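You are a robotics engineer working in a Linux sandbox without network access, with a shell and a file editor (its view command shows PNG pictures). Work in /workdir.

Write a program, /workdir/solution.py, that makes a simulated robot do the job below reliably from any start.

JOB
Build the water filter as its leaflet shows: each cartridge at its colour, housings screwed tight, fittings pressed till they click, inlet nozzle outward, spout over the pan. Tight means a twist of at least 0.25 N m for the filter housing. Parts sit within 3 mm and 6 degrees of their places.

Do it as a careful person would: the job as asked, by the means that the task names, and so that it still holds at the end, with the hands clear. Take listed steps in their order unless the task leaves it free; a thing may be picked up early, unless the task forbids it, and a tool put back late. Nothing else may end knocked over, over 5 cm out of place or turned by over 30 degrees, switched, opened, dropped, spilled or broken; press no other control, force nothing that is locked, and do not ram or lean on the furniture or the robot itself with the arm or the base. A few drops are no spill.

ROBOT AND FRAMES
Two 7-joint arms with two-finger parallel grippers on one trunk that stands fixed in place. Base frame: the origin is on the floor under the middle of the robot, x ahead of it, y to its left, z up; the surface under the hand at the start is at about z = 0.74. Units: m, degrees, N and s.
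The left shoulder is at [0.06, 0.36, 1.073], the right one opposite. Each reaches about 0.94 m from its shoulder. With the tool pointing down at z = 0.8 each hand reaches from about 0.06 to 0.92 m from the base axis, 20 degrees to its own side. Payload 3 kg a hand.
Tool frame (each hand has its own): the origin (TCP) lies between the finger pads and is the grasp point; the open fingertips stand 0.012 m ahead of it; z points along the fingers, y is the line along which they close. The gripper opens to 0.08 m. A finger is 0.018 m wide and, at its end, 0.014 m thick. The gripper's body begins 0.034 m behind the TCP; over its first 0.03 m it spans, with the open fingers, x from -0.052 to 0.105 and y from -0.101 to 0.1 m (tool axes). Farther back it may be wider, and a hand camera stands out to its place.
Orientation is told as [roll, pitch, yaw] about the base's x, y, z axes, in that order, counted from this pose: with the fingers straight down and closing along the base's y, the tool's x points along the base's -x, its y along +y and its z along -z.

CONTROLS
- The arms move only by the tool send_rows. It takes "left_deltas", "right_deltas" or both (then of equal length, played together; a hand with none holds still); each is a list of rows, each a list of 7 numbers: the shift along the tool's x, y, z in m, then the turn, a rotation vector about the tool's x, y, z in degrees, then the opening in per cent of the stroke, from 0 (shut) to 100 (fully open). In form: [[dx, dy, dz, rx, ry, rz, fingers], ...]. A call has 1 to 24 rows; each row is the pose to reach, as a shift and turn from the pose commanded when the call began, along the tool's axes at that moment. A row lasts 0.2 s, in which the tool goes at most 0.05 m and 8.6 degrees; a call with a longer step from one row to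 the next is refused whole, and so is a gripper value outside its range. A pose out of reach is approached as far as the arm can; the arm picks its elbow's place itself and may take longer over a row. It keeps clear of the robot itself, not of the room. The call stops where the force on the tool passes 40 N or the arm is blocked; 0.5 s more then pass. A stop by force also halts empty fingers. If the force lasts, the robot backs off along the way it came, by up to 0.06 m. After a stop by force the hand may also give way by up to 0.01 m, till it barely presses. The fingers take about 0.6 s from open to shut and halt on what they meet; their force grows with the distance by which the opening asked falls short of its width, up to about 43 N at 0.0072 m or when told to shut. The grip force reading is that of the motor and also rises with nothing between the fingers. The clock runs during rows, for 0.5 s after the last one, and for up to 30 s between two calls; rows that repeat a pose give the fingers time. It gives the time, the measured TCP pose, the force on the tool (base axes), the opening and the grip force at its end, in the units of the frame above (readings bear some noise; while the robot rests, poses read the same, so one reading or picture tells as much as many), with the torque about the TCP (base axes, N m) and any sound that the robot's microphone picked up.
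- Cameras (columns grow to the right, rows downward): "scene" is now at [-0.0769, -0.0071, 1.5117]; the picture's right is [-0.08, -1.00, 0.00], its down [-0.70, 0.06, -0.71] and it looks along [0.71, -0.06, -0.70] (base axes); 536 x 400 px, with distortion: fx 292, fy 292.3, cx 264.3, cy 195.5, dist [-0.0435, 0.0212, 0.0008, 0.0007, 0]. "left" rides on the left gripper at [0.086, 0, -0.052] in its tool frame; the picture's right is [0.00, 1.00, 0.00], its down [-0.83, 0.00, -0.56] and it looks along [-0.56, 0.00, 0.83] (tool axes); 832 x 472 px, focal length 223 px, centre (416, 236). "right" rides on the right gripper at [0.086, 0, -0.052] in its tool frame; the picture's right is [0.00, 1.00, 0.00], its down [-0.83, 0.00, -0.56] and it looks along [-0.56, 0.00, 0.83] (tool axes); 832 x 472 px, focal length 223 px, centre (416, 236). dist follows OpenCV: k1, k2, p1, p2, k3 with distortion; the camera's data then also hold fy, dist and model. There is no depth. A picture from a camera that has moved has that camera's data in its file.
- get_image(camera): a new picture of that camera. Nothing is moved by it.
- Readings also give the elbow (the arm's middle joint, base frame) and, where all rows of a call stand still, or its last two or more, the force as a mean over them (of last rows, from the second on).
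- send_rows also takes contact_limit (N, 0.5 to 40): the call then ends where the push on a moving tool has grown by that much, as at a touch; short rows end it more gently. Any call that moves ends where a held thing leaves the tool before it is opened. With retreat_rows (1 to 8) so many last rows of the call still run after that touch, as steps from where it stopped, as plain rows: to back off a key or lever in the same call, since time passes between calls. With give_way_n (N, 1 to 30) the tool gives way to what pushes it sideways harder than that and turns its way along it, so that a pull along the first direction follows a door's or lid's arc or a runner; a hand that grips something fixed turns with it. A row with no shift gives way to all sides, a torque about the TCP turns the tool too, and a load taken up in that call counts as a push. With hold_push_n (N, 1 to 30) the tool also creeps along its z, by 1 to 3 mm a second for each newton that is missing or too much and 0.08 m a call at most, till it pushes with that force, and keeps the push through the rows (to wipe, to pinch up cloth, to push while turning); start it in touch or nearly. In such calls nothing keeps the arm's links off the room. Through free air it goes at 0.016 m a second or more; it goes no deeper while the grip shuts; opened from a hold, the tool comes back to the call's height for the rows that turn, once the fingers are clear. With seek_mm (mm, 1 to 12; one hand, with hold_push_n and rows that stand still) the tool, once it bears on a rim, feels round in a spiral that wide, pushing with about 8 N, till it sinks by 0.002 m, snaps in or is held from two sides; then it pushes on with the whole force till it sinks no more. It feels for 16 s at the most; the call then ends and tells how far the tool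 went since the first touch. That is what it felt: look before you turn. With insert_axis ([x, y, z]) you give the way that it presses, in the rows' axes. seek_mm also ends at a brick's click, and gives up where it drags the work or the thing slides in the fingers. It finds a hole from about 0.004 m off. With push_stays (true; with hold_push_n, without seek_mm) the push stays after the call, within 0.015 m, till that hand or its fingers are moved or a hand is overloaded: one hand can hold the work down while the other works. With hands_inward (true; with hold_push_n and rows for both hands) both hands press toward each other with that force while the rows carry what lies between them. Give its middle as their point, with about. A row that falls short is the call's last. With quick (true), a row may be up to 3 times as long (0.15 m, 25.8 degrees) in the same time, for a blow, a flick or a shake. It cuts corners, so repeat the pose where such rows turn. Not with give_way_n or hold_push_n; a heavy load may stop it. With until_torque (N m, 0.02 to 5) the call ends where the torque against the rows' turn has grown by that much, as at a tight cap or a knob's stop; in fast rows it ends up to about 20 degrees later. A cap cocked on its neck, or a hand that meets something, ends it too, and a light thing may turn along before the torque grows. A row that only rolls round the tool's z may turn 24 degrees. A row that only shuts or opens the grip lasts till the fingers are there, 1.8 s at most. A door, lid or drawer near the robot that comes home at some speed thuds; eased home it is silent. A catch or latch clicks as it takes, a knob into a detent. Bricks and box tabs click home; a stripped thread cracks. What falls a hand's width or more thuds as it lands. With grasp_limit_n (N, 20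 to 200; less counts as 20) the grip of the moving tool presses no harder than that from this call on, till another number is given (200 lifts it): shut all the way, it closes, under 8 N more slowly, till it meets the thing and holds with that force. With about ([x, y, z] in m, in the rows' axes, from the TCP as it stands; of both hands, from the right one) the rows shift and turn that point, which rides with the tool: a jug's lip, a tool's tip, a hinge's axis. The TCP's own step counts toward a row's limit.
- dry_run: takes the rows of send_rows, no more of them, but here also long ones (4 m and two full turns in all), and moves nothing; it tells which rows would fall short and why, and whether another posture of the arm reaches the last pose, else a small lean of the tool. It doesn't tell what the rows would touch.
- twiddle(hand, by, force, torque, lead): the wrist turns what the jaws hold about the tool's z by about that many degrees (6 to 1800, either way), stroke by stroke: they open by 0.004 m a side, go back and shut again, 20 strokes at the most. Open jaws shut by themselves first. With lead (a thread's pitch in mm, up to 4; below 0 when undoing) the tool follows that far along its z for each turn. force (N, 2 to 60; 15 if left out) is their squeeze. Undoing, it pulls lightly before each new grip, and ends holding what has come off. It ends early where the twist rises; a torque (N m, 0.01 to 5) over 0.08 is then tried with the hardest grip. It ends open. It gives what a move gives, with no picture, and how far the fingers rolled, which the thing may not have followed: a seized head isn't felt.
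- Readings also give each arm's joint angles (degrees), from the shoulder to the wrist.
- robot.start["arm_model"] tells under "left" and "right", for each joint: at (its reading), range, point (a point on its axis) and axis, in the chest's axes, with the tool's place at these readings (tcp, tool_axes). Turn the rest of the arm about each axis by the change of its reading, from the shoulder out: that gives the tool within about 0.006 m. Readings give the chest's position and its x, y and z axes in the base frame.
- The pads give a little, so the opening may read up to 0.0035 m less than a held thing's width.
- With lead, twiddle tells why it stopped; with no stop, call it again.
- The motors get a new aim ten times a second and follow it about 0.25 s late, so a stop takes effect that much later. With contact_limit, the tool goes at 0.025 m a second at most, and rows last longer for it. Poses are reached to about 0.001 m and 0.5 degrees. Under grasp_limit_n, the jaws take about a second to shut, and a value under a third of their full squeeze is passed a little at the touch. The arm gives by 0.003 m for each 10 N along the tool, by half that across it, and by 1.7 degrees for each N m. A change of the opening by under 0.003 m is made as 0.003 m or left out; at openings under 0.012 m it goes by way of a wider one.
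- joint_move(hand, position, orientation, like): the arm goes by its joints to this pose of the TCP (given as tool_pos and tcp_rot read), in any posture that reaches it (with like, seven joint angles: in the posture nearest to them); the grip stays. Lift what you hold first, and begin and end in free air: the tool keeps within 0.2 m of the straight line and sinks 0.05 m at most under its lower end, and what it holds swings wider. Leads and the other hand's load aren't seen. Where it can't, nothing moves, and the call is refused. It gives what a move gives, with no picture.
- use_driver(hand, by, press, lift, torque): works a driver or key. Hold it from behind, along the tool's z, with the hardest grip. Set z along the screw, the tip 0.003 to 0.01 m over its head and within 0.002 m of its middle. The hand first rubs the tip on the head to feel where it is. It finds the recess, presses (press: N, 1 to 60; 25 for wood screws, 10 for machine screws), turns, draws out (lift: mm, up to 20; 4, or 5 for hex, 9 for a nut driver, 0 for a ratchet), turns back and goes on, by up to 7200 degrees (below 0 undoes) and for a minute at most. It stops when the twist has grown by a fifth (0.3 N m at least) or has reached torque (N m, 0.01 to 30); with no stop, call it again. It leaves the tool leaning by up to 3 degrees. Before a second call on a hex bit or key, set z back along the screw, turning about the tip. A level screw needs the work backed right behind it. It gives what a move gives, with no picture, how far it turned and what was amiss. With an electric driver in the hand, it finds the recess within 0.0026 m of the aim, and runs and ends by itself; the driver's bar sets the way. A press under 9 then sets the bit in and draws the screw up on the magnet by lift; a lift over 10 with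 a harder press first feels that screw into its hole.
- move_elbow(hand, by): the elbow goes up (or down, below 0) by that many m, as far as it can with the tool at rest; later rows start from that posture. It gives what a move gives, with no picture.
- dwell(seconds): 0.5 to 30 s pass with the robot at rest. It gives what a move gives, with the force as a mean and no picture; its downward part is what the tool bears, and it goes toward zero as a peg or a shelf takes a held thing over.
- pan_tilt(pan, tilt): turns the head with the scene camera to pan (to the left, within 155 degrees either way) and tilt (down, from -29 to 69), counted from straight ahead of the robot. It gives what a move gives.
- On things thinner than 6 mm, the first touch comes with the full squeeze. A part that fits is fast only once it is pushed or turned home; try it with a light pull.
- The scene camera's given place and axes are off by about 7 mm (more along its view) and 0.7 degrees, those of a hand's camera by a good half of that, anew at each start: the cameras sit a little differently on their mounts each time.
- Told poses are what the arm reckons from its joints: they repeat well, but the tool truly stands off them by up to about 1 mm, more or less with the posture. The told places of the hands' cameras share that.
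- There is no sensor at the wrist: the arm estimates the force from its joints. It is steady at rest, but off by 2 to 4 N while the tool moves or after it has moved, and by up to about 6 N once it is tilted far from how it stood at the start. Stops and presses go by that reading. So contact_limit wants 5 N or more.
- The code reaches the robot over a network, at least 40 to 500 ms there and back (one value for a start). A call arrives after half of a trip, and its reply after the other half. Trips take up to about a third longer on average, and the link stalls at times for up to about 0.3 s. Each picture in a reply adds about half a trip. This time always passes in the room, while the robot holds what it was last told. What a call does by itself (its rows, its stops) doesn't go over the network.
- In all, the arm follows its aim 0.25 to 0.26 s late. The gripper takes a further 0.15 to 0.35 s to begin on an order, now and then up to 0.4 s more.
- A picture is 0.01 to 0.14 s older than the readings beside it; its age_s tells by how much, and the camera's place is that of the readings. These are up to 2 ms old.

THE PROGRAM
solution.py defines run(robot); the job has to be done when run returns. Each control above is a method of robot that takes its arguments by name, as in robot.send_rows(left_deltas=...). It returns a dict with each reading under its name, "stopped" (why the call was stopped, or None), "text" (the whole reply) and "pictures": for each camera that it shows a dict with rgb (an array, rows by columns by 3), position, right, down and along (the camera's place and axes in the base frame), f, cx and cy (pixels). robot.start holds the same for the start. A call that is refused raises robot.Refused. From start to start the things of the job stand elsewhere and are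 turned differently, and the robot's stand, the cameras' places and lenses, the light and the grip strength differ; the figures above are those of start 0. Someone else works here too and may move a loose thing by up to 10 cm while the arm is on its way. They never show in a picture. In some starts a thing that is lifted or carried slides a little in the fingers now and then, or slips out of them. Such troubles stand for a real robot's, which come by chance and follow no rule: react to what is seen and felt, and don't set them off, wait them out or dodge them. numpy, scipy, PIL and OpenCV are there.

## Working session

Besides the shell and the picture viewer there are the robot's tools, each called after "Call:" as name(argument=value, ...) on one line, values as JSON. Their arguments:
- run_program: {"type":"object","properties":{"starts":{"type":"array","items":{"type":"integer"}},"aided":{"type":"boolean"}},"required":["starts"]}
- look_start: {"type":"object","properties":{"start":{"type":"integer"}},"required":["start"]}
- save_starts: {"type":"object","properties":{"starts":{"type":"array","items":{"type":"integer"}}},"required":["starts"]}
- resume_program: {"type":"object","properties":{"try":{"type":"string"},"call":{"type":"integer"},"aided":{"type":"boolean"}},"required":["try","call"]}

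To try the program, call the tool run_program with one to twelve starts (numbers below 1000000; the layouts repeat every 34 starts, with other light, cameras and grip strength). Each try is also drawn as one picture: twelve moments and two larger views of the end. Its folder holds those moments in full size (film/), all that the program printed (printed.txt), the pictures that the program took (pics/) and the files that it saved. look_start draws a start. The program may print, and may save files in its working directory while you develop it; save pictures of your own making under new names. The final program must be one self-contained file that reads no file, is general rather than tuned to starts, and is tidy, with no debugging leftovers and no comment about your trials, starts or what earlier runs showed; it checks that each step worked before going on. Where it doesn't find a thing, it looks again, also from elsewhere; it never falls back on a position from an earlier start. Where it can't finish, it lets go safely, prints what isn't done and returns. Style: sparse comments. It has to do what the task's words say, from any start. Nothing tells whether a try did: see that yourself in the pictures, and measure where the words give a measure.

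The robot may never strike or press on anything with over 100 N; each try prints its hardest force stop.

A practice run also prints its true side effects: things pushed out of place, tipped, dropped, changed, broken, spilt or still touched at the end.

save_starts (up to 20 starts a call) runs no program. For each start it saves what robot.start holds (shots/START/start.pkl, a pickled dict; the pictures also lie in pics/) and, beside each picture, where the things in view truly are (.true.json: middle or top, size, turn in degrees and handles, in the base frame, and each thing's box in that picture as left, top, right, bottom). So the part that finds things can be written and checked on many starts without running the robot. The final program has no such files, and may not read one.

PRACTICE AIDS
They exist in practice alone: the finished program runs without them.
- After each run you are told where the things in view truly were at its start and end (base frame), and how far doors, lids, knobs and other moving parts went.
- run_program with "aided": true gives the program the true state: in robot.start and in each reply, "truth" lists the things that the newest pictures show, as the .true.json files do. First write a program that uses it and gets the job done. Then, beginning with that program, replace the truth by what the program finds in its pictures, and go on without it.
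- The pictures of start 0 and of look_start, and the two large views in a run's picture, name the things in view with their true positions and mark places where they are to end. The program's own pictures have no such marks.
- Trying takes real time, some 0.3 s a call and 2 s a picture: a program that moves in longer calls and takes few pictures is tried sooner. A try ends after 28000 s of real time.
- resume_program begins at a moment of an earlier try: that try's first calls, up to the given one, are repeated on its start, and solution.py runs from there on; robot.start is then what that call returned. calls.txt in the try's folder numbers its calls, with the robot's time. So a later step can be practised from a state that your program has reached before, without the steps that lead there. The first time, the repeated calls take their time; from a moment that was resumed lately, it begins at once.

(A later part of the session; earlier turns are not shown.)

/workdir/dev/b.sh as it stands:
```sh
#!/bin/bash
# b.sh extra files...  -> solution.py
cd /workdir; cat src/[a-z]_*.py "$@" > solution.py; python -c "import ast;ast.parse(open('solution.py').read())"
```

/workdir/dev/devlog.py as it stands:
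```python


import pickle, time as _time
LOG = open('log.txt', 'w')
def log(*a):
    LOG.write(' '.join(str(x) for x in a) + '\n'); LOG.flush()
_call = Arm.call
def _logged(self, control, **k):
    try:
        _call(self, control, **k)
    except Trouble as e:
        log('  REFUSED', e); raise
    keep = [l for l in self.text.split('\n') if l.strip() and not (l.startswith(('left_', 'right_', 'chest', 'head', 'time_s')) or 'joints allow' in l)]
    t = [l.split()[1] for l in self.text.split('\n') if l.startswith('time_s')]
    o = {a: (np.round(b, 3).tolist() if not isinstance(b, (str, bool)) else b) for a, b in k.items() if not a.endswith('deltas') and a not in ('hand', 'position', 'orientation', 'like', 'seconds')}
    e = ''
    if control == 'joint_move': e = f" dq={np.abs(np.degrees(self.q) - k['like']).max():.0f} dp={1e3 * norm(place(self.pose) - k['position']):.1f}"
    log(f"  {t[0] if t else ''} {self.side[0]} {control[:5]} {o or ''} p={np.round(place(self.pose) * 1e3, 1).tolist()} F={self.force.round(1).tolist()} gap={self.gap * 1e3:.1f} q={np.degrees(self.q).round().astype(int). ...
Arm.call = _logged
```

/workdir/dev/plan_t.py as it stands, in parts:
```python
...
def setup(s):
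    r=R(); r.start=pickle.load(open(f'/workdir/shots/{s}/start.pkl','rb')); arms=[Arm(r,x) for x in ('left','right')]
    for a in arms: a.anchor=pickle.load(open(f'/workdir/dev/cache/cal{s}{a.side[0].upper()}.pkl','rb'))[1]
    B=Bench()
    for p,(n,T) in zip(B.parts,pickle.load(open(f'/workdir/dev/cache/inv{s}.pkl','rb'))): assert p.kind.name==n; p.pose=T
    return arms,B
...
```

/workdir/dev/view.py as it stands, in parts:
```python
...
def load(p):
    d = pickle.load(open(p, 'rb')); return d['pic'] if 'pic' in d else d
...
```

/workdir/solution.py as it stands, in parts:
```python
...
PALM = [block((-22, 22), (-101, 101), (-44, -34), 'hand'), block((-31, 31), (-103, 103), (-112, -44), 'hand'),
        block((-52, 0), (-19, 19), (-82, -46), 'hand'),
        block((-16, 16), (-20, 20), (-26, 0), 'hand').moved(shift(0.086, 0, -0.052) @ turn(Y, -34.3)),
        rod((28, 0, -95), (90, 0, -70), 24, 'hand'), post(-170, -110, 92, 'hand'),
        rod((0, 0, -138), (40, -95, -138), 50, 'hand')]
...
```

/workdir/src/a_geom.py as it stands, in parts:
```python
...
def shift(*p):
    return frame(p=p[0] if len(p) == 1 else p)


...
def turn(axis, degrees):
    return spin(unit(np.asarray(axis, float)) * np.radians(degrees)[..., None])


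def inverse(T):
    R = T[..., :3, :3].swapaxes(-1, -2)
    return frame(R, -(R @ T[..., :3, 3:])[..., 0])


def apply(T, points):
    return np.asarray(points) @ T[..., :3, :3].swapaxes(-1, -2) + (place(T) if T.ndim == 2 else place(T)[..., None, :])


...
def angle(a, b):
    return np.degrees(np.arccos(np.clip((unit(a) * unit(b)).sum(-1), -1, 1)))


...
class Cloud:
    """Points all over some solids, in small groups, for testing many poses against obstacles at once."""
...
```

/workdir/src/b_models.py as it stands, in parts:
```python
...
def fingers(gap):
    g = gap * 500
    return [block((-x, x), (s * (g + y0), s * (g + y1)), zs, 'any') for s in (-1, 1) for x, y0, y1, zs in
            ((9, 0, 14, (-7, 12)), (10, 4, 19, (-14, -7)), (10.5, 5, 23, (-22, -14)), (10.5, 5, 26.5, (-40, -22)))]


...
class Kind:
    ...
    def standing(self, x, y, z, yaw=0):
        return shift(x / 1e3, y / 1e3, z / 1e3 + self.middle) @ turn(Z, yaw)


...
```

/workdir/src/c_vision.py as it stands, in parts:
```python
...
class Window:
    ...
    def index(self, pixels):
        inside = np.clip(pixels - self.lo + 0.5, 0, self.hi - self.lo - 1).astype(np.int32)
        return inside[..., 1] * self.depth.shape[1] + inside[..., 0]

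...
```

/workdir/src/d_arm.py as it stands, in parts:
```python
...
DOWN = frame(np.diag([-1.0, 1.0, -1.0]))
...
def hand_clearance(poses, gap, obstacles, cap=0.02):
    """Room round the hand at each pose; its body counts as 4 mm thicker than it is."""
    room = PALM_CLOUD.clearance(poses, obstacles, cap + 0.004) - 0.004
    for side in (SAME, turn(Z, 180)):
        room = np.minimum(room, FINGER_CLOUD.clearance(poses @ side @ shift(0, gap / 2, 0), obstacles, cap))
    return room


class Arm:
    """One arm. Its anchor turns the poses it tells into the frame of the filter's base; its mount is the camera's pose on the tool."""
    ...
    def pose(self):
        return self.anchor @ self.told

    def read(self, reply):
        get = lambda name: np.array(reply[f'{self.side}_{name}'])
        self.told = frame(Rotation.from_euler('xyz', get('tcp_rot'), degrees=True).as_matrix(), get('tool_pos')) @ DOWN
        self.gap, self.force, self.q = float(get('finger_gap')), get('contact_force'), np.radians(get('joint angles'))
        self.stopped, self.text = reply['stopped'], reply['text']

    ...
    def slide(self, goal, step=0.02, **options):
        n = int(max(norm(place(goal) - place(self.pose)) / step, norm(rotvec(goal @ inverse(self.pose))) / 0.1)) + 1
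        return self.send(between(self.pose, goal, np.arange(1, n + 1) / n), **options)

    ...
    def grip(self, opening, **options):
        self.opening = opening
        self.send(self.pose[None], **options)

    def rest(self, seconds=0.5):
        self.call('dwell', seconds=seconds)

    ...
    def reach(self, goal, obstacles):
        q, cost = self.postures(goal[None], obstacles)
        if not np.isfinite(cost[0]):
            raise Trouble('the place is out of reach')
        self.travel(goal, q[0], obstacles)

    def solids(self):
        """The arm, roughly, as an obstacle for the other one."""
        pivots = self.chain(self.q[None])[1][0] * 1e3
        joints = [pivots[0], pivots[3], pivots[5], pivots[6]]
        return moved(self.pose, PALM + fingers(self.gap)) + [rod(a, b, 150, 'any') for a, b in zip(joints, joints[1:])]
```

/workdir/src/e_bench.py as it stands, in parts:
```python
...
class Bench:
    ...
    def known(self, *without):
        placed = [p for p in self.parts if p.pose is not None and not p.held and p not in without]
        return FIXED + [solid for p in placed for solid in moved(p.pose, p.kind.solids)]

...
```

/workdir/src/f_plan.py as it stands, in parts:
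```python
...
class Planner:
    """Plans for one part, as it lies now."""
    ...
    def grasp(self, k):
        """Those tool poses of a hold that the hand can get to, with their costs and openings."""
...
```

View /tmp/a.png

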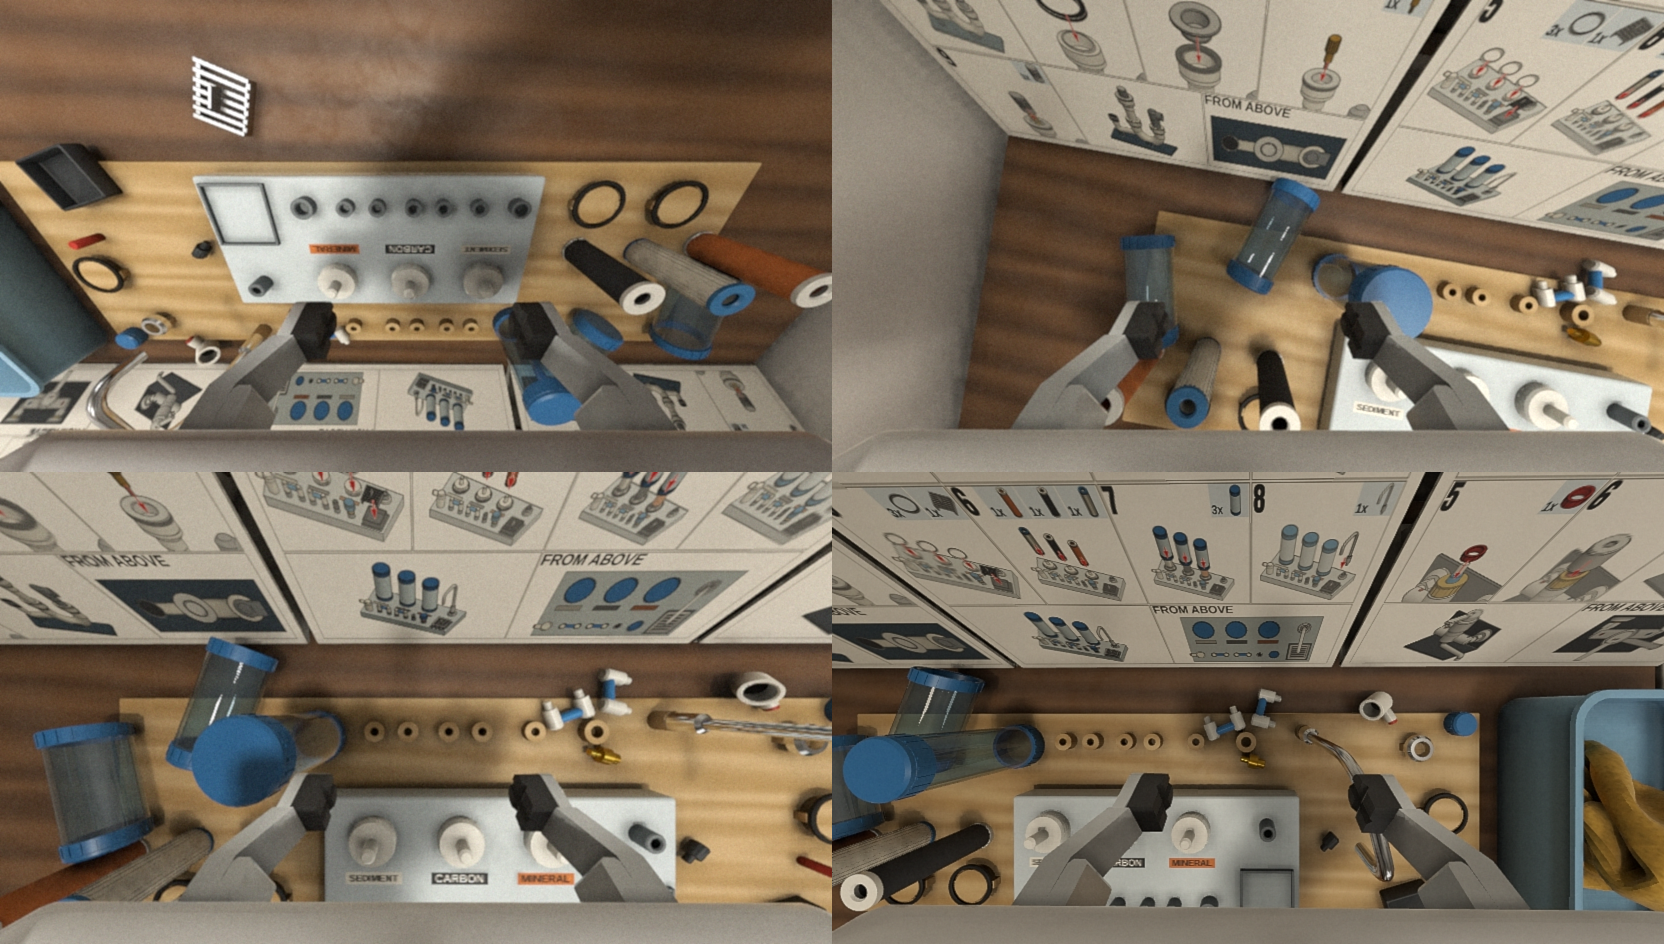

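```bash
cd /workdir; export OMP_NUM_THREADS=1 OPENBLAS_NUM_THREADS=1; cat > /tmp/t.py <<'E'
import sys; sys.path.insert(0,'/workdir/dev')
from plan_t import *
arms,B=setup(0)
p=[p for p in B.parts if p.kind is STOPPER][0]
P=Planner(p,B.known(p)); print(len(P.holds))
T=p.kind.standing(-40,-135,780.5)@turn(Z,np.arange(0,360,30))
for k,h in enumerate(P.holds):
    tools,costs,gaps=P.grasp(k)
    w=p.pose@h.tools[0]
    if abs(w[2,1])<0.1:
        all_=p.pose@h.tools
        r1=hand_clearance(all_,h.width+0.005,P.obstacles,0.01)
        r2=hand_clearance(T[0]@h.tools,h.width+0.007,P.obstacles,0.01)
        print(k,'lean %.0f'%angle(w[:3,2],-Z),'lean at target %.0f'%angle((T[0]@h.tools[0])[:3,2],-Z),len(h.tools),len(tools),'best room %.1f'%(r1.max()*1e3),'target %.1f'%(r2.max()*1e3),'both %.1f'%(np.minimum(r1,r2).max()*1e3))
E
python /tmp/t.py | head -40
```

```text
250
0 lean 91 lean at target 180 70 0 best room -33.1 target -73.0 both -73.0
1 lean 89 lean at target 0 70 0 best room -72.7 target 10.0 both -72.7
2 lean 82 lean at target 8 69 0 best room -72.3 target 10.0 both -72.3
3 lean 74 lean at target 15 68 0 best room -72.6 target 10.0 both -72.6
4 lean 67 lean at target 23 68 0 best room -60.0 target 10.0 both -60.0
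5 lean 59 lean at target 30 69 0 best room -45.8 target 10.0 both -45.8
6 lean 52 lean at target 37 66 0 best room -32.1 target 10.0 both -32.1
7 lean 44 lean at target 45 69 0 best room -19.3 target 10.0 both -19.3
8 lean 37 lean at target 52 67 0 best room -7.7 target 10.0 both -7.7
9 lean 29 lean at target 60 67 0 best room -2.8 target 10.0 both -2.8
10 lean 22 lean at target 67 62 0 best room -2.8 target 9.4 both -2.8
11 lean 14 lean at target 75 60 0 best room -5.2 target 4.1 both -5.2
12 lean 7 lean at target 82 58 0 best room -2.8 target -0.8 both -4.9
13 lean 1 lean at target 90 50 0 best room -2.5 target -5.5 both -5.5
14 lean 8 lean at target 97 58 0 best room -3.0 target -6.4 both -6.4
15 lean 16 lean at target 105 60 0 best room -3.2 target -24.8 both -24.8
16 lean 23 lean at target 112 62 0 best room -3.6 target -43.9 both -43.9
17 lean 31 lean at target 120 67 0 best room -6.2 target -58.9 both -58.9
18 lean 38 lean at target 127 67 0 best room -11.6 target -72.9 both -72.9
19 lean 46 lean at target 135 69 0 best room -6.3 target -72.8 both -72.8
20 lean 53 lean at target 142 66 0 best room -6.3 target -72.5 both -72.5
21 lean 61 lean at target 150 69 0 best room -7.0 target -73.6 both -73.6
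22 lean 68 lean at target 157 68 0 best room -11.4 target -73.4 both -73.4
23 lean 76 lean at target 165 68 0 best room -19.2 target -73.3 both -73.3
24 lean 83 lean at target 172 69 0 best room -26.4 target -73.5 both -73.5
125 lean 91 lean at target 180 70 0 best room -72.3 target -73.0 both -73.0
126 lean 83 lean at target 172 69 0 best room -72.1 target -73.3 both -73.3
127 lean 76 lean at target 165 68 0 best room -71.9 target -73.5 both -73.5
128 lean 68 lean at target 157 68 0 best room -61.9 target -73.5 both -73.5
129 lean 61 lean at target 150 69 0 best room -47.8 target -73.6 both -73.6
130 lean 53 lean at target 142 66 0 best room -33.8 target -73.6 both -73.6
131 lean 46 lean at target 135 69 0 best room -21.1 target -73.6 both -73.6
132 lean 38 lean at target 127 67 0 best room -7.7 target -73.5 both -73.5
133 lean 31 lean at target 120 67 0 best room -6.7 target -64.9 both -64.9
134 lean 23 lean at target 113 62 0 best room -17.3 target -66.2 both -66.2
135 lean 16 lean at target 105 60 0 best room -5.5 target -63.0 both -63.0
136 lean 8 lean at target 98 58 0 best room -0.6 target -57.7 both -57.7
137 lean 1 lean at target 90 50 0 best room -2.0 target -50.2 both -50.2
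138 lean 7 lean at target 83 58 0 best room -2.8 target -40.9 both -40.9
```

```bash
cd /workdir; cat > dev/devstart.py <<'E'


import glob as _glob
def cached(robot):
    for f in _glob.glob('/workdir/shots/*/start.pkl'):
        r = pickle.load(open(f, 'rb'))
        if np.allclose(r['left_tool_pos'], robot.start['left_tool_pos'], atol=2e-4) and np.allclose(r['right_tool_pos'], robot.start['right_tool_pos'], atol=2e-4):
            s = int(f.split('/')[-2]); break
    arms = [Arm(robot, x) for x in ('left', 'right')]
    for a in arms: a.mount, a.anchor, a.balance, _ = pickle.load(open(f'/workdir/dev/cache/cal{s}{a.side[0].upper()}.pkl', 'rb'))
    B = Bench()
    for p, (n, T) in zip(B.parts, pickle.load(open(f'/workdir/dev/cache/inv{s}.pkl', 'rb'))): p.pose = T
    return s, arms, B
def park(arm, obstacles):
    arm.reach(arm.anchor @ shift(0.3, 0.36 * arm.sign, 1.15) @ DOWN, obstacles)
E
cat > dev/e3.py <<'E'


def run(robot):
    s, arms, B = cached(robot)
    K = B.known()
    park(arms[1], K)
    a = arms[0]
    def probe(name, R, at, top, gap):
        a.grip(gap)
        T = shift(*at, 0.9) @ R
        P = apply(T, np.vstack([Cloud(PALM + fingers(gap), 0.004).points]))
        drop = P[:, 2].min() - top
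        T = shift(0, 0, -drop) @ T
        try:
            a.reach(shift(0, 0, 0.03) @ T, K + arms[1].solids())
        except Trouble as e:
            log('PROBE', name, 'fail', e); return
        a.slide(shift(0, 0, 0.006) @ T); a.rest(); f0 = a.force
        a.slide(shift(0, 0, -0.014) @ T, step=0.001, contact_limit=5)
        a.rest()
        P = apply(a.pose, Cloud(PALM + fingers(a.gap), 0.004).points)
        log('PROBE', name, 'model lowest - top %.1f' % ((P[:, 2].min() - top) * 1e3), 'tcp above %.1f' % ((a.pose[2, 3] - top) * 1e3), 'dF', (a.force - f0).round(1), a.stopped, apply(inverse(a.pose), P[P[:, 2].argmin()]).round(3))
        a.slide(shift(0, 0, 0.03) @ T)
    probe('slab', DOWN, (0, 0.085), 0.780, 0.0)
    at = (-0.2, 0.12)
    probe('table shut', DOWN, at, 0.74, 0.0)
    probe('table open', DOWN, at, 0.74, 0.08)
    for r in (20, 35, 55, -55): probe(f'roll {r}', turn(X, r) @ DOWN, at, 0.74, 0.08)
    for p in (-30, -45, -60, -75, 30, 45): probe(f'pitch {p}', turn(Y, p) @ DOWN, at, 0.74, 0.03)
    for p in (-30, -45, -60, -75): probe(f'back pitch {p}', turn(Y, p) @ turn(Z, 180) @ DOWN, at, 0.74, 0.03)
E
dev/b.sh dev/devlog.py dev/devstart.py dev/e3.py
```

```text
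(no output)
```

Call:
run_program(starts=[0])

```text
start 0: the program ran to its end; ended at 191 s after 137 calls; force stops 0; side effects: none; picture: runs/008_start0/film.png
truly, at the start (base frame, m): sealing ring middle [0.633, 0.235, 0.76], turned -90.0 degrees; sediment cartridge middle [0.695, 0.223, 0.796], turned -84.0 degrees; sealing ring middle [0.633, 0.145, 0.76], turned -90.0 degrees; carbon cartridge middle [0.694, 0.144, 0.796], turned 2.0 degrees; sealing ring middle [0.728, -0.47, 0.76], turned -90.0 degrees; mineral cartridge middle [0.685, 0.294, 0.796], turned -90.0 degrees; inlet sieve middle [0.677, -0.45, 0.762], turned -178.0 degrees; drip pan middle [0.604, -0.427, 0.758], turned 17.0 degrees; drip grid middle [0.53, -0.245, 0.752], turned -112.0 degrees; spout collar middle [0.813, -0.435, 0.762], turned -90.0 degrees; filter housing middle [0.767, 0.296, 0.776], turned 18.0 degrees; filter housing middle [0.85, 0.171, 0.775], turned 0.0 degrees; filter housing middle [0.815, 0.084, 0.809], turned -90.0 degrees; link tube middle [0.846, -0.185, 0.756], turned -69.0 degrees; link tube middle [0.864, -0.242, 0.752], turned 165.0 degrees; inlet elbow middle [0.861, -0.385, 0.762], turned 30.0 degrees
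truly, at the end (base frame, m): sealing ring middle [0.633, 0.235, 0.76], turned -90.0 degrees; sediment cartridge middle [0.695, 0.223, 0.796], turned -84.0 degrees; sealing ring middle [0.633, 0.145, 0.76], turned -90.0 degrees; carbon cartridge middle [0.694, 0.144, 0.796], turned 2.0 degrees; sealing ring middle [0.728, -0.47, 0.76], turned -90.0 degrees; mineral cartridge middle [0.685, 0.294, 0.796], turned -90.0 degrees; inlet sieve middle [0.677, -0.45, 0.762], turned -178.0 degrees; drip pan middle [0.604, -0.427, 0.758], turned 17.0 degrees; drip grid middle [0.53, -0.245, 0.752], turned -112.0 degrees; spout collar middle [0.813, -0.435, 0.762], turned -90.0 degrees; filter housing middle [0.767, 0.296, 0.776], turned 18.0 degrees; filter housing middle [0.85, 0.171, 0.775], turned 0.0 degrees; filter housing middle [0.815, 0.084, 0.809], turned -90.0 degrees; link tube middle [0.846, -0.185, 0.756], turned -69.0 degrees; link tube middle [0.864, -0.242, 0.752], turned 165.0 degrees; inlet elbow middle [0.861, -0.385, 0.762], turned 30.0 degrees
```

```bash
cd /workdir; grep PROBE runs/008_start0/log.txt; grep -m3 -A1 contact_limit runs/008_start0/log.txt | cut -c1-400
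```

```text
PROBE slab model lowest - top -0.1 tcp above 11.9 dF [-0.7  0.3  0.5] None [ 0.009 -0.012  0.012]
PROBE table shut model lowest - top 0.6 tcp above 12.7 dF [ 0.  -0.1  0.9] None [0.009 0.012 0.012]
PROBE table open model lowest - top 0.6 tcp above 12.7 dF [0.2 0.4 1. ] None [ 0.009 -0.051  0.012]
PROBE roll 20 model lowest - top 1.0 tcp above 30.6 dF [-0.3  0.3  0.9] None [-0.007 -0.054  0.012]
PROBE roll 35 model lowest - top 1.0 tcp above 41.7 dF [0.5 0.6 0.5] None [-0.007 -0.054  0.012]
PROBE roll 55 model lowest - top -4.9 tcp above 58.1 dF [-0.3  0.7  1.4] None [-0.02  -0.101 -0.034]
PROBE roll -55 model lowest - top -5.1 tcp above 57.7 dF [-0.4  0.  -0.6] None [-0.02   0.101 -0.034]
PROBE pitch -30 model lowest - top 0.5 tcp above 15.6 dF [ 0.5  0.2 -0.1] None [0.009 0.027 0.012]
PROBE pitch -45 model lowest - top -6.4 tcp above 33.4 dF [ 0.4 -0.1 -0.3] None [ 0.099 -0.018 -0.043]
PROBE pitch -60 model lowest - top -6.2 tcp above 60.5 dF [-0.3 -0.6 -0.2] None [ 0.114  0.018 -0.064]
PROBE pitch -75 model lowest - top -5.5 tcp above 87.7 dF [0.2 0.2 0.2] None [ 0.114  0.018 -0.064]
PROBE pitch 30 model lowest - top 0.7 tcp above 15.6 dF [0.4 0.1 0.8] None [-0.009 -0.027  0.012]
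PROBE pitch 45 model lowest - top 0.7 tcp above 15.6 dF [0.1 0.4 0.4] None [-0.009 -0.027  0.012]
PROBE back pitch -30 model lowest - top 0.8 tcp above 15.7 dF [-0.1 -0.4 -0.7] None [-0.009 -0.027  0.012]
PROBE back pitch -45 model lowest - top 0.8 tcp above 15.7 dF [-0.3  0.1 -0.1] None [-0.009 -0.027  0.012]
PROBE back pitch -60 model lowest - top 0.8 tcp above 23.2 dF [0.  0.2 0.9] None [-0.052 -0.017 -0.046]
PROBE back pitch -75 model lowest - top 0.8 tcp above 39.2 dF [-0.2  0.3 -0.1] None [-0.052  0.017 -0.046]
  10.4 l send_ {'contact_limit': 5} p=[-0.2, 85.4, 791.9] F=[0.3, 0.7, 1.5] gap=0.0 q=[28, 52, 4, 81, -5, 47, 34] ["stopped in row 9 (left hand): the force on the tool changed by as much as was asked; the commanded pose now lies on the row's line, as far along as the tool got"]
  11.4 l dwell  p=[-0.2, 85.3, 791.9] F=[0.3, 0.8, 1.6] gap=0.0 q=[28, 52, 4, 81, -5, 47, 34] 
--
  20.7 l send_ {'contact_limit': 5} p=[-200.1, 120.4, 752.7] F=[0.3, 0.7, 0.5] gap=0.0 q=[33, 34, 5, 126, -9, 20, 45] ["stopped in row 9 (left hand): the force on the tool changed by as much as was asked; the commanded pose now lies on the row's line, as far along as the tool got"]
  21.8 l dwell  p=[-200.1, 120.4, 752.7] F=[0.3, 0.7, 0.5] gap=0.0 q=[33, 34, 5, 126, -9, 20, 45] 
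--
  29.8 l send_ {'contact_limit': 5} p=[-200.5, 120.3, 752.7] F=[-0.5, 1.1, 1.8] gap=79.6 q=[33, 34, 5, 126, -8, 20, 45] ["stopped in row 9 (left hand): the force on the tool changed by as much as was asked; the commanded pose now lies on the row's line, as far along as the tool got"]
  30.8 l dwell  p=[-200.5, 120.2, 752.7] F=[-0.5, 1.1, 1.9] gap=79.6 q=[33, 34, 5, 126, -8, 20, 45] 
```

```bash
cd /workdir; python - <<'E'
s=open('dev/e3.py').read()
s=s[:s.index("    probe('slab'")]
s=s.replace("shift(0, 0, -0.014) @ T","shift(0, 0, -0.028) @ T").replace("step=0.001","step=0.0015")
s+='''    at = (-0.22, 0.12)
    for psi, thetas in ((90, (38, 46, 65, 75)), (120, (50, 62, 75)), (145, (60, 75)), (-120, (62, 75)), (-90, (46, 70)), (60, (55, 70)), (-55, (50, 70))):
        for th in thetas:
            # lean toward the robot by th; the tool direction psi points down
            n = np.array([np.sin(np.radians(th)) * np.cos(np.radians(psi)), np.sin(np.radians(th)) * np.sin(np.radians(psi)), np.cos(np.radians(th))])
            R = turn(Z, -40) @ turn(Y, -th) @ turn(Z, psi) @ DOWN
            assert np.allclose(R[:3, :3] @ n, -Z, atol=1e-6), R[:3, :3] @ n
            probe(f'psi {psi} th {th}', R, at, 0.74, 0.01)
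'''
open('dev/e3.py','w').write(s)
E
dev/b.sh dev/devlog.py dev/devstart.py dev/e3.py
```

```text
(no output)
```

Call:
run_program(starts=[0])

```text
start 0: the program ran to its end; ended at 80 s after 57 calls; force stops 1, the hardest at 40 N; side effects: none; picture: runs/009_start0/film.png
truly, at the start (base frame, m): sealing ring middle [0.633, 0.235, 0.76], turned -90.0 degrees; sediment cartridge middle [0.695, 0.223, 0.796], turned -84.0 degrees; sealing ring middle [0.633, 0.145, 0.76], turned -90.0 degrees; carbon cartridge middle [0.694, 0.144, 0.796], turned 2.0 degrees; sealing ring middle [0.728, -0.47, 0.76], turned -90.0 degrees; mineral cartridge middle [0.685, 0.294, 0.796], turned -90.0 degrees; inlet sieve middle [0.677, -0.45, 0.762], turned -178.0 degrees; drip pan middle [0.604, -0.427, 0.758], turned 17.0 degrees; drip grid middle [0.53, -0.245, 0.752], turned -112.0 degrees; spout collar middle [0.813, -0.435, 0.762], turned -90.0 degrees; filter housing middle [0.767, 0.296, 0.776], turned 18.0 degrees; filter housing middle [0.85, 0.171, 0.775], turned 0.0 degrees; filter housing middle [0.815, 0.084, 0.809], turned -90.0 degrees; link tube middle [0.846, -0.185, 0.756], turned -69.0 degrees; link tube middle [0.864, -0.242, 0.752], turned 165.0 degrees; inlet elbow middle [0.861, -0.385, 0.762], turned 30.0 degrees
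truly, at the end (base frame, m): sealing ring middle [0.633, 0.235, 0.76], turned -90.0 degrees; sediment cartridge middle [0.695, 0.223, 0.796], turned -84.0 degrees; sealing ring middle [0.633, 0.145, 0.76], turned -90.0 degrees; carbon cartridge middle [0.694, 0.144, 0.796], turned 2.0 degrees; sealing ring middle [0.728, -0.47, 0.76], turned -90.0 degrees; mineral cartridge middle [0.685, 0.294, 0.796], turned -90.0 degrees; inlet sieve middle [0.677, -0.45, 0.762], turned -178.0 degrees; drip pan middle [0.604, -0.427, 0.758], turned 17.0 degrees; drip grid middle [0.53, -0.245, 0.752], turned -112.0 degrees; spout collar middle [0.813, -0.435, 0.762], turned -90.0 degrees; filter housing middle [0.767, 0.296, 0.776], turned 18.0 degrees; filter housing middle [0.85, 0.171, 0.775], turned 0.0 degrees; filter housing middle [0.815, 0.084, 0.809], turned -90.0 degrees; link tube middle [0.846, -0.185, 0.756], turned -69.0 degrees; link tube middle [0.864, -0.242, 0.752], turned 165.0 degrees; inlet elbow middle [0.861, -0.385, 0.762], turned 30.0 degrees
```

```bash
cd /workdir; grep PROBE runs/009_start0/log.txt
```

```text
PROBE psi 90 th 38 model lowest - top -4.8 tcp above 30.7 dF [ 0.4 -0.6  0. ] None [ 0.02   0.101 -0.034]
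PROBE psi 90 th 46 model lowest - top -5.6 tcp above 42.9 dF [-0.2 -0.9 -1.6] None [ 0.02   0.101 -0.034]
PROBE psi 90 th 65 fail the place is out of reach
PROBE psi 90 th 75 fail the place is out of reach
PROBE psi 120 th 50 model lowest - top -8.2 tcp above 44.3 dF [-0.9  0.   1.1] None [-0.02   0.101 -0.034]
PROBE psi 120 th 62 fail the place is out of reach
PROBE psi 120 th 75 fail the place is out of reach
PROBE psi 145 th 60 fail the place is out of reach
PROBE psi 145 th 75 fail the place is out of reach
PROBE psi -120 th 62 fail the place is out of reach
PROBE psi -120 th 75 fail the place is out of reach
PROBE psi -90 th 46 model lowest - top -5.8 tcp above 42.9 dF [-0.1  0.1 -0.2] None [-0.02  -0.101 -0.034]
PROBE psi -90 th 70 fail the place is out of reach
PROBE psi 60 th 55 fail the place is out of reach
PROBE psi 60 th 70 fail the place is out of reach
PROBE psi -55 th 50 model lowest - top -8.5 tcp above 41.8 dF [-0.9 -0.8  0.4] None [ 0.02  -0.101 -0.034]
PROBE psi -55 th 70 fail the place is out of reach
```

```bash
cd /workdir; grep -n -B6 -A3 -i "passed\|force on the tool\b.*40\|40 N" runs/009_start0/log.txt | cut -c1-330 | head -40; grep -c . runs/009_start0/log.txt; grep -o "\[\"[^]]*\]\|\['[^]]*\]" runs/009_start0/log.txt | sort | uniq -c
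```

```text
15-  23.9 l joint  p=[-214.6, 144.0, 785.5] F=[-0.7, 0.0, 0.7] gap=9.7 q=[54, 26, -13, 136, 1, 14, -83] dq=3 dp=685.8 
16-  26.2 l joint  p=[-213.8, 174.9, 809.0] F=[0.3, 0.6, 0.4] gap=9.7 q=[86, 30, -41, 138, 68, 16, -49] dq=3 dp=686.3 
17-  28.6 l joint  p=[-220.5, 119.3, 910.3] F=[0.4, 1.1, -0.2] gap=9.7 q=[123, 36, -73, 139, 138, 22, -16] dq=1 dp=686.6 
18-  29.8 l joint  p=[-219.7, 119.9, 819.1] F=[0.8, 1.4, 1.2] gap=9.7 q=[114, 51, -62, 137, 152, 33, -20] dq=1 dp=685.9 
19-  30.8 l send_  p=[-220.1, 120.1, 794.8] F=[0.3, 1.1, 2.3] gap=9.7 q=[112, 54, -59, 135, 155, 34, -20] 
20-  31.9 l dwell  p=[-220.2, 120.0, 795.0] F=[0.4, 1.1, 2.3] gap=9.7 q=[112, 54, -59, 135, 154, 34, -20] 
21:  34.3 l send_ {'contact_limit': 5} p=[-220.4, 120.4, 782.9] F=[0.1, 0.5, 2.1] gap=9.7 q=[111, 56, -57, 134, 156, 34, -20] ['stops so far: 1, the hardest at 40 N', 'stopped in row 10 (left hand): the force on the tool passed its limit at 40 N (the readings are from after the stop); the commanded pose is now the measured one']
22:  35.4 l dwell  p=[-220.5, 120.4, 782.9] F=[0.2, 0.2, 0.7] gap=9.7 q=[111, 56, -57, 134, 156, 35, -20] ['stops so far: 1, the hardest at 40 N']
23-PROBE psi 90 th 46 model lowest - top -5.6 tcp above 42.9 dF [-0.2 -0.9 -1.6] None [ 0.02   0.101 -0.034]
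24:  36.4 l send_  p=[-220.4, 120.0, 819.2] F=[1.0, 1.2, -0.5] gap=9.7 q=[114, 50, -61, 136, 152, 32, -20] ['stops so far: 1, the hardest at 40 N']
25:  37.2 l send_  p=[-220.1, 119.9, 819.1] F=[1.0, 1.1, -0.4] gap=9.7 q=[114, 50, -61, 136, 152, 32, -20] ['stops so far: 1, the hardest at 40 N']
26-PROBE psi 90 th 65 fail the place is out of reach
27:  38.0 l send_  p=[-220.1, 119.9, 819.1] F=[0.9, 1.1, -0.4] gap=9.7 q=[114, 50, -61, 136, 152, 32, -20] ['stops so far: 1, the hardest at 40 N']
28-PROBE psi 90 th 75 fail the place is out of reach
29:  38.9 l send_  p=[-220.2, 119.9, 819.1] F=[0.9, 1.1, -0.5] gap=9.7 q=[114, 50, -61, 136, 152, 32, -20] ['stops so far: 1, the hardest at 40 N']
30:  40.4 l joint  p=[-219.9, 120.2, 823.0] F=[0.1, 1.5, -0.1] gap=9.7 q=[118, 55, -64, 138, 157, 36, 11] dq=2 dp=686.1 ['stops so far: 1, the hardest at 40 N']
31:  41.4 l send_  p=[-219.7, 119.8, 798.1] F=[1.1, 0.9, 0.5] gap=9.7 q=[116, 58, -61, 137, 161, 38, 10] ['stops so far: 1, the hardest at 40 N']
32:  42.5 l dwell  p=[-220.0, 119.7, 798.2] F=[1.0, 0.8, 0.4] gap=9.7 q=[116, 58, -61, 137, 161, 38, 10] ['stops so far: 1, the hardest at 40 N']
33:  45.5 l send_ {'contact_limit': 5} p=[-220.0, 120.1, 784.3] F=[-1.9, 1.4, 5.4] gap=9.7 q=[115, 60, -59, 136, 162, 39, 10] ['stops so far: 1, the hardest at 40 N', "stopped in row 12 (left hand): the force on the tool changed by as much as was asked; the commanded pose now lies on the row's line, as far along as the tool got"
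34:  46.6 l dwell  p=[-220.1, 120.0, 784.3] F=[0.1, 0.8, 1.5] gap=9.7 q=[115, 60, -59, 136, 162, 39, 10] ['stops so far: 1, the hardest at 40 N']
35-PROBE psi 120 th 50 model lowest - top -8.2 tcp above 44.3 dF [-0.9  0.   1.1] None [-0.02   0.101 -0.034]
36:  47.7 l send_  p=[-220.4, 120.7, 822.7] F=[0.9, 1.4, 1.0] gap=9.7 q=[118, 54, -64, 138, 158, 36, 10] ['stops so far: 1, the hardest at 40 N']
37:  48.5 l send_  p=[-220.2, 120.8, 823.2] F=[0.9, 1.2, 1.0] gap=9.7 q=[118, 54, -64, 138, 158, 36, 10] ['stops so far: 1, the hardest at 40 N']
38-PROBE psi 120 th 62 fail the place is out of reach
39:  49.3 l send_  p=[-220.2, 120.8, 823.2] F=[0.9, 1.2, 1.0] gap=9.7 q=[118, 54, -64, 138, 158, 36, 10] ['stops so far: 1, the hardest at 40 N']
40-PROBE psi 120 th 75 fail the place is out of reach
41:  50.2 l send_  p=[-220.2, 120.8, 823.2] F=[0.9, 1.2, 1.0] gap=9.7 q=[118, 54, -64, 138, 158, 36, 10] ['stops so far: 1, the hardest at 40 N']
42-PROBE psi 145 th 60 fail the place is out of reach
43:  51.0 l send_  p=[-220.2, 120.8, 823.2] F=[0.9, 1.2, 1.0] gap=9.7 q=[118, 54, -64, 138, 158, 36, 10] ['stops so far: 1, the hardest at 40 N']
44-PROBE psi 145 th 75 fail the place is out of reach
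45:  51.8 l send_  p=[-220.2, 120.7, 823.2] F=[0.8, 1.2, 1.1] gap=9.7 q=[118, 54, -64, 138, 158, 36, 10] ['stops so far: 1, the hardest at 40 N']
46-PROBE psi -120 th 62 fail the place is out of reach
47:  52.7 l send_  p=[-220.2, 120.8, 823.2] F=[0.9, 1.3, 1.0] gap=9.7 q=[118, 54, -64, 138, 158, 36, 10] ['stops so far: 1, the hardest at 40 N']
48-PROBE psi -120 th 75 fail the place is out of reach
49:  53.5 l send_  p=[-220.2, 120.8, 823.2] F=[0.9, 1.2, 1.0] gap=9.7 q=[118, 54, -64, 138, 158, 36, 10] ['stops so far: 1, the hardest at 40 N']
50:  55.9 l joint  p=[-220.0, 120.2, 821.4] F=[1.7, 1.0, 0.3] gap=9.7 q=[119, 57, -64, 138, 155, 37, -55] dq=0 dp=686.3 ['stops so far: 1, the hardest at 40 N']
51:  58.2 l joint  p=[-219.7, 120.0, 819.8] F=[1.0, 0.9, -1.6] gap=9.7 q=[121, 61, -66, 138, 152, 38, -119] dq=1 dp=686.0 ['stops so far: 1, the hardest at 40 N']
52:  60.5 l joint  p=[-220.2, 119.5, 819.1] F=[0.9, 0.8, -0.2] gap=9.7 q=[123, 65, -67, 139, 149, 40, -182] dq=2 dp=686.3 ['stops so far: 1, the hardest at 40 N']
53:  61.4 l send_  p=[-219.9, 121.1, 795.0] F=[1.9, 0.2, 0.3] gap=9.7 q=[122, 68, -64, 137, 153, 41, -183] ['stops so far: 1, the hardest at 40 N']
54:  62.5 l dwell  p=[-220.0, 121.0, 795.1] F=[2.0, 0.2, 0.2] gap=9.7 q=[122, 68, -64, 137, 153, 41, -183] ['stops so far: 1, the hardest at 40 N']
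74
      1 ["stopped in row 10 (left hand): the force on the tool changed by as much as was asked; the commanded pose now lies on the row's line, as far along as the tool got"]
      1 ['stops so far: 1, the hardest at 40 N', "stopped in row 11 (left hand): the force on the tool changed by as much as was asked; the commanded pose now lies on the row's line, as far along as the tool got"]
      2 ['stops so far: 1, the hardest at 40 N', "stopped in row 12 (left hand): the force on the tool changed by as much as was asked; the commanded pose now lies on the row's line, as far along as the tool got"]
      1 ['stops so far: 1, the hardest at 40 N', 'stopped in row 10 (left hand): the force on the tool passed its limit at 40 N (the readings are from after the stop); the commanded pose is now the measured one']
     34 ['stops so far: 1, the hardest at 40 N']
```

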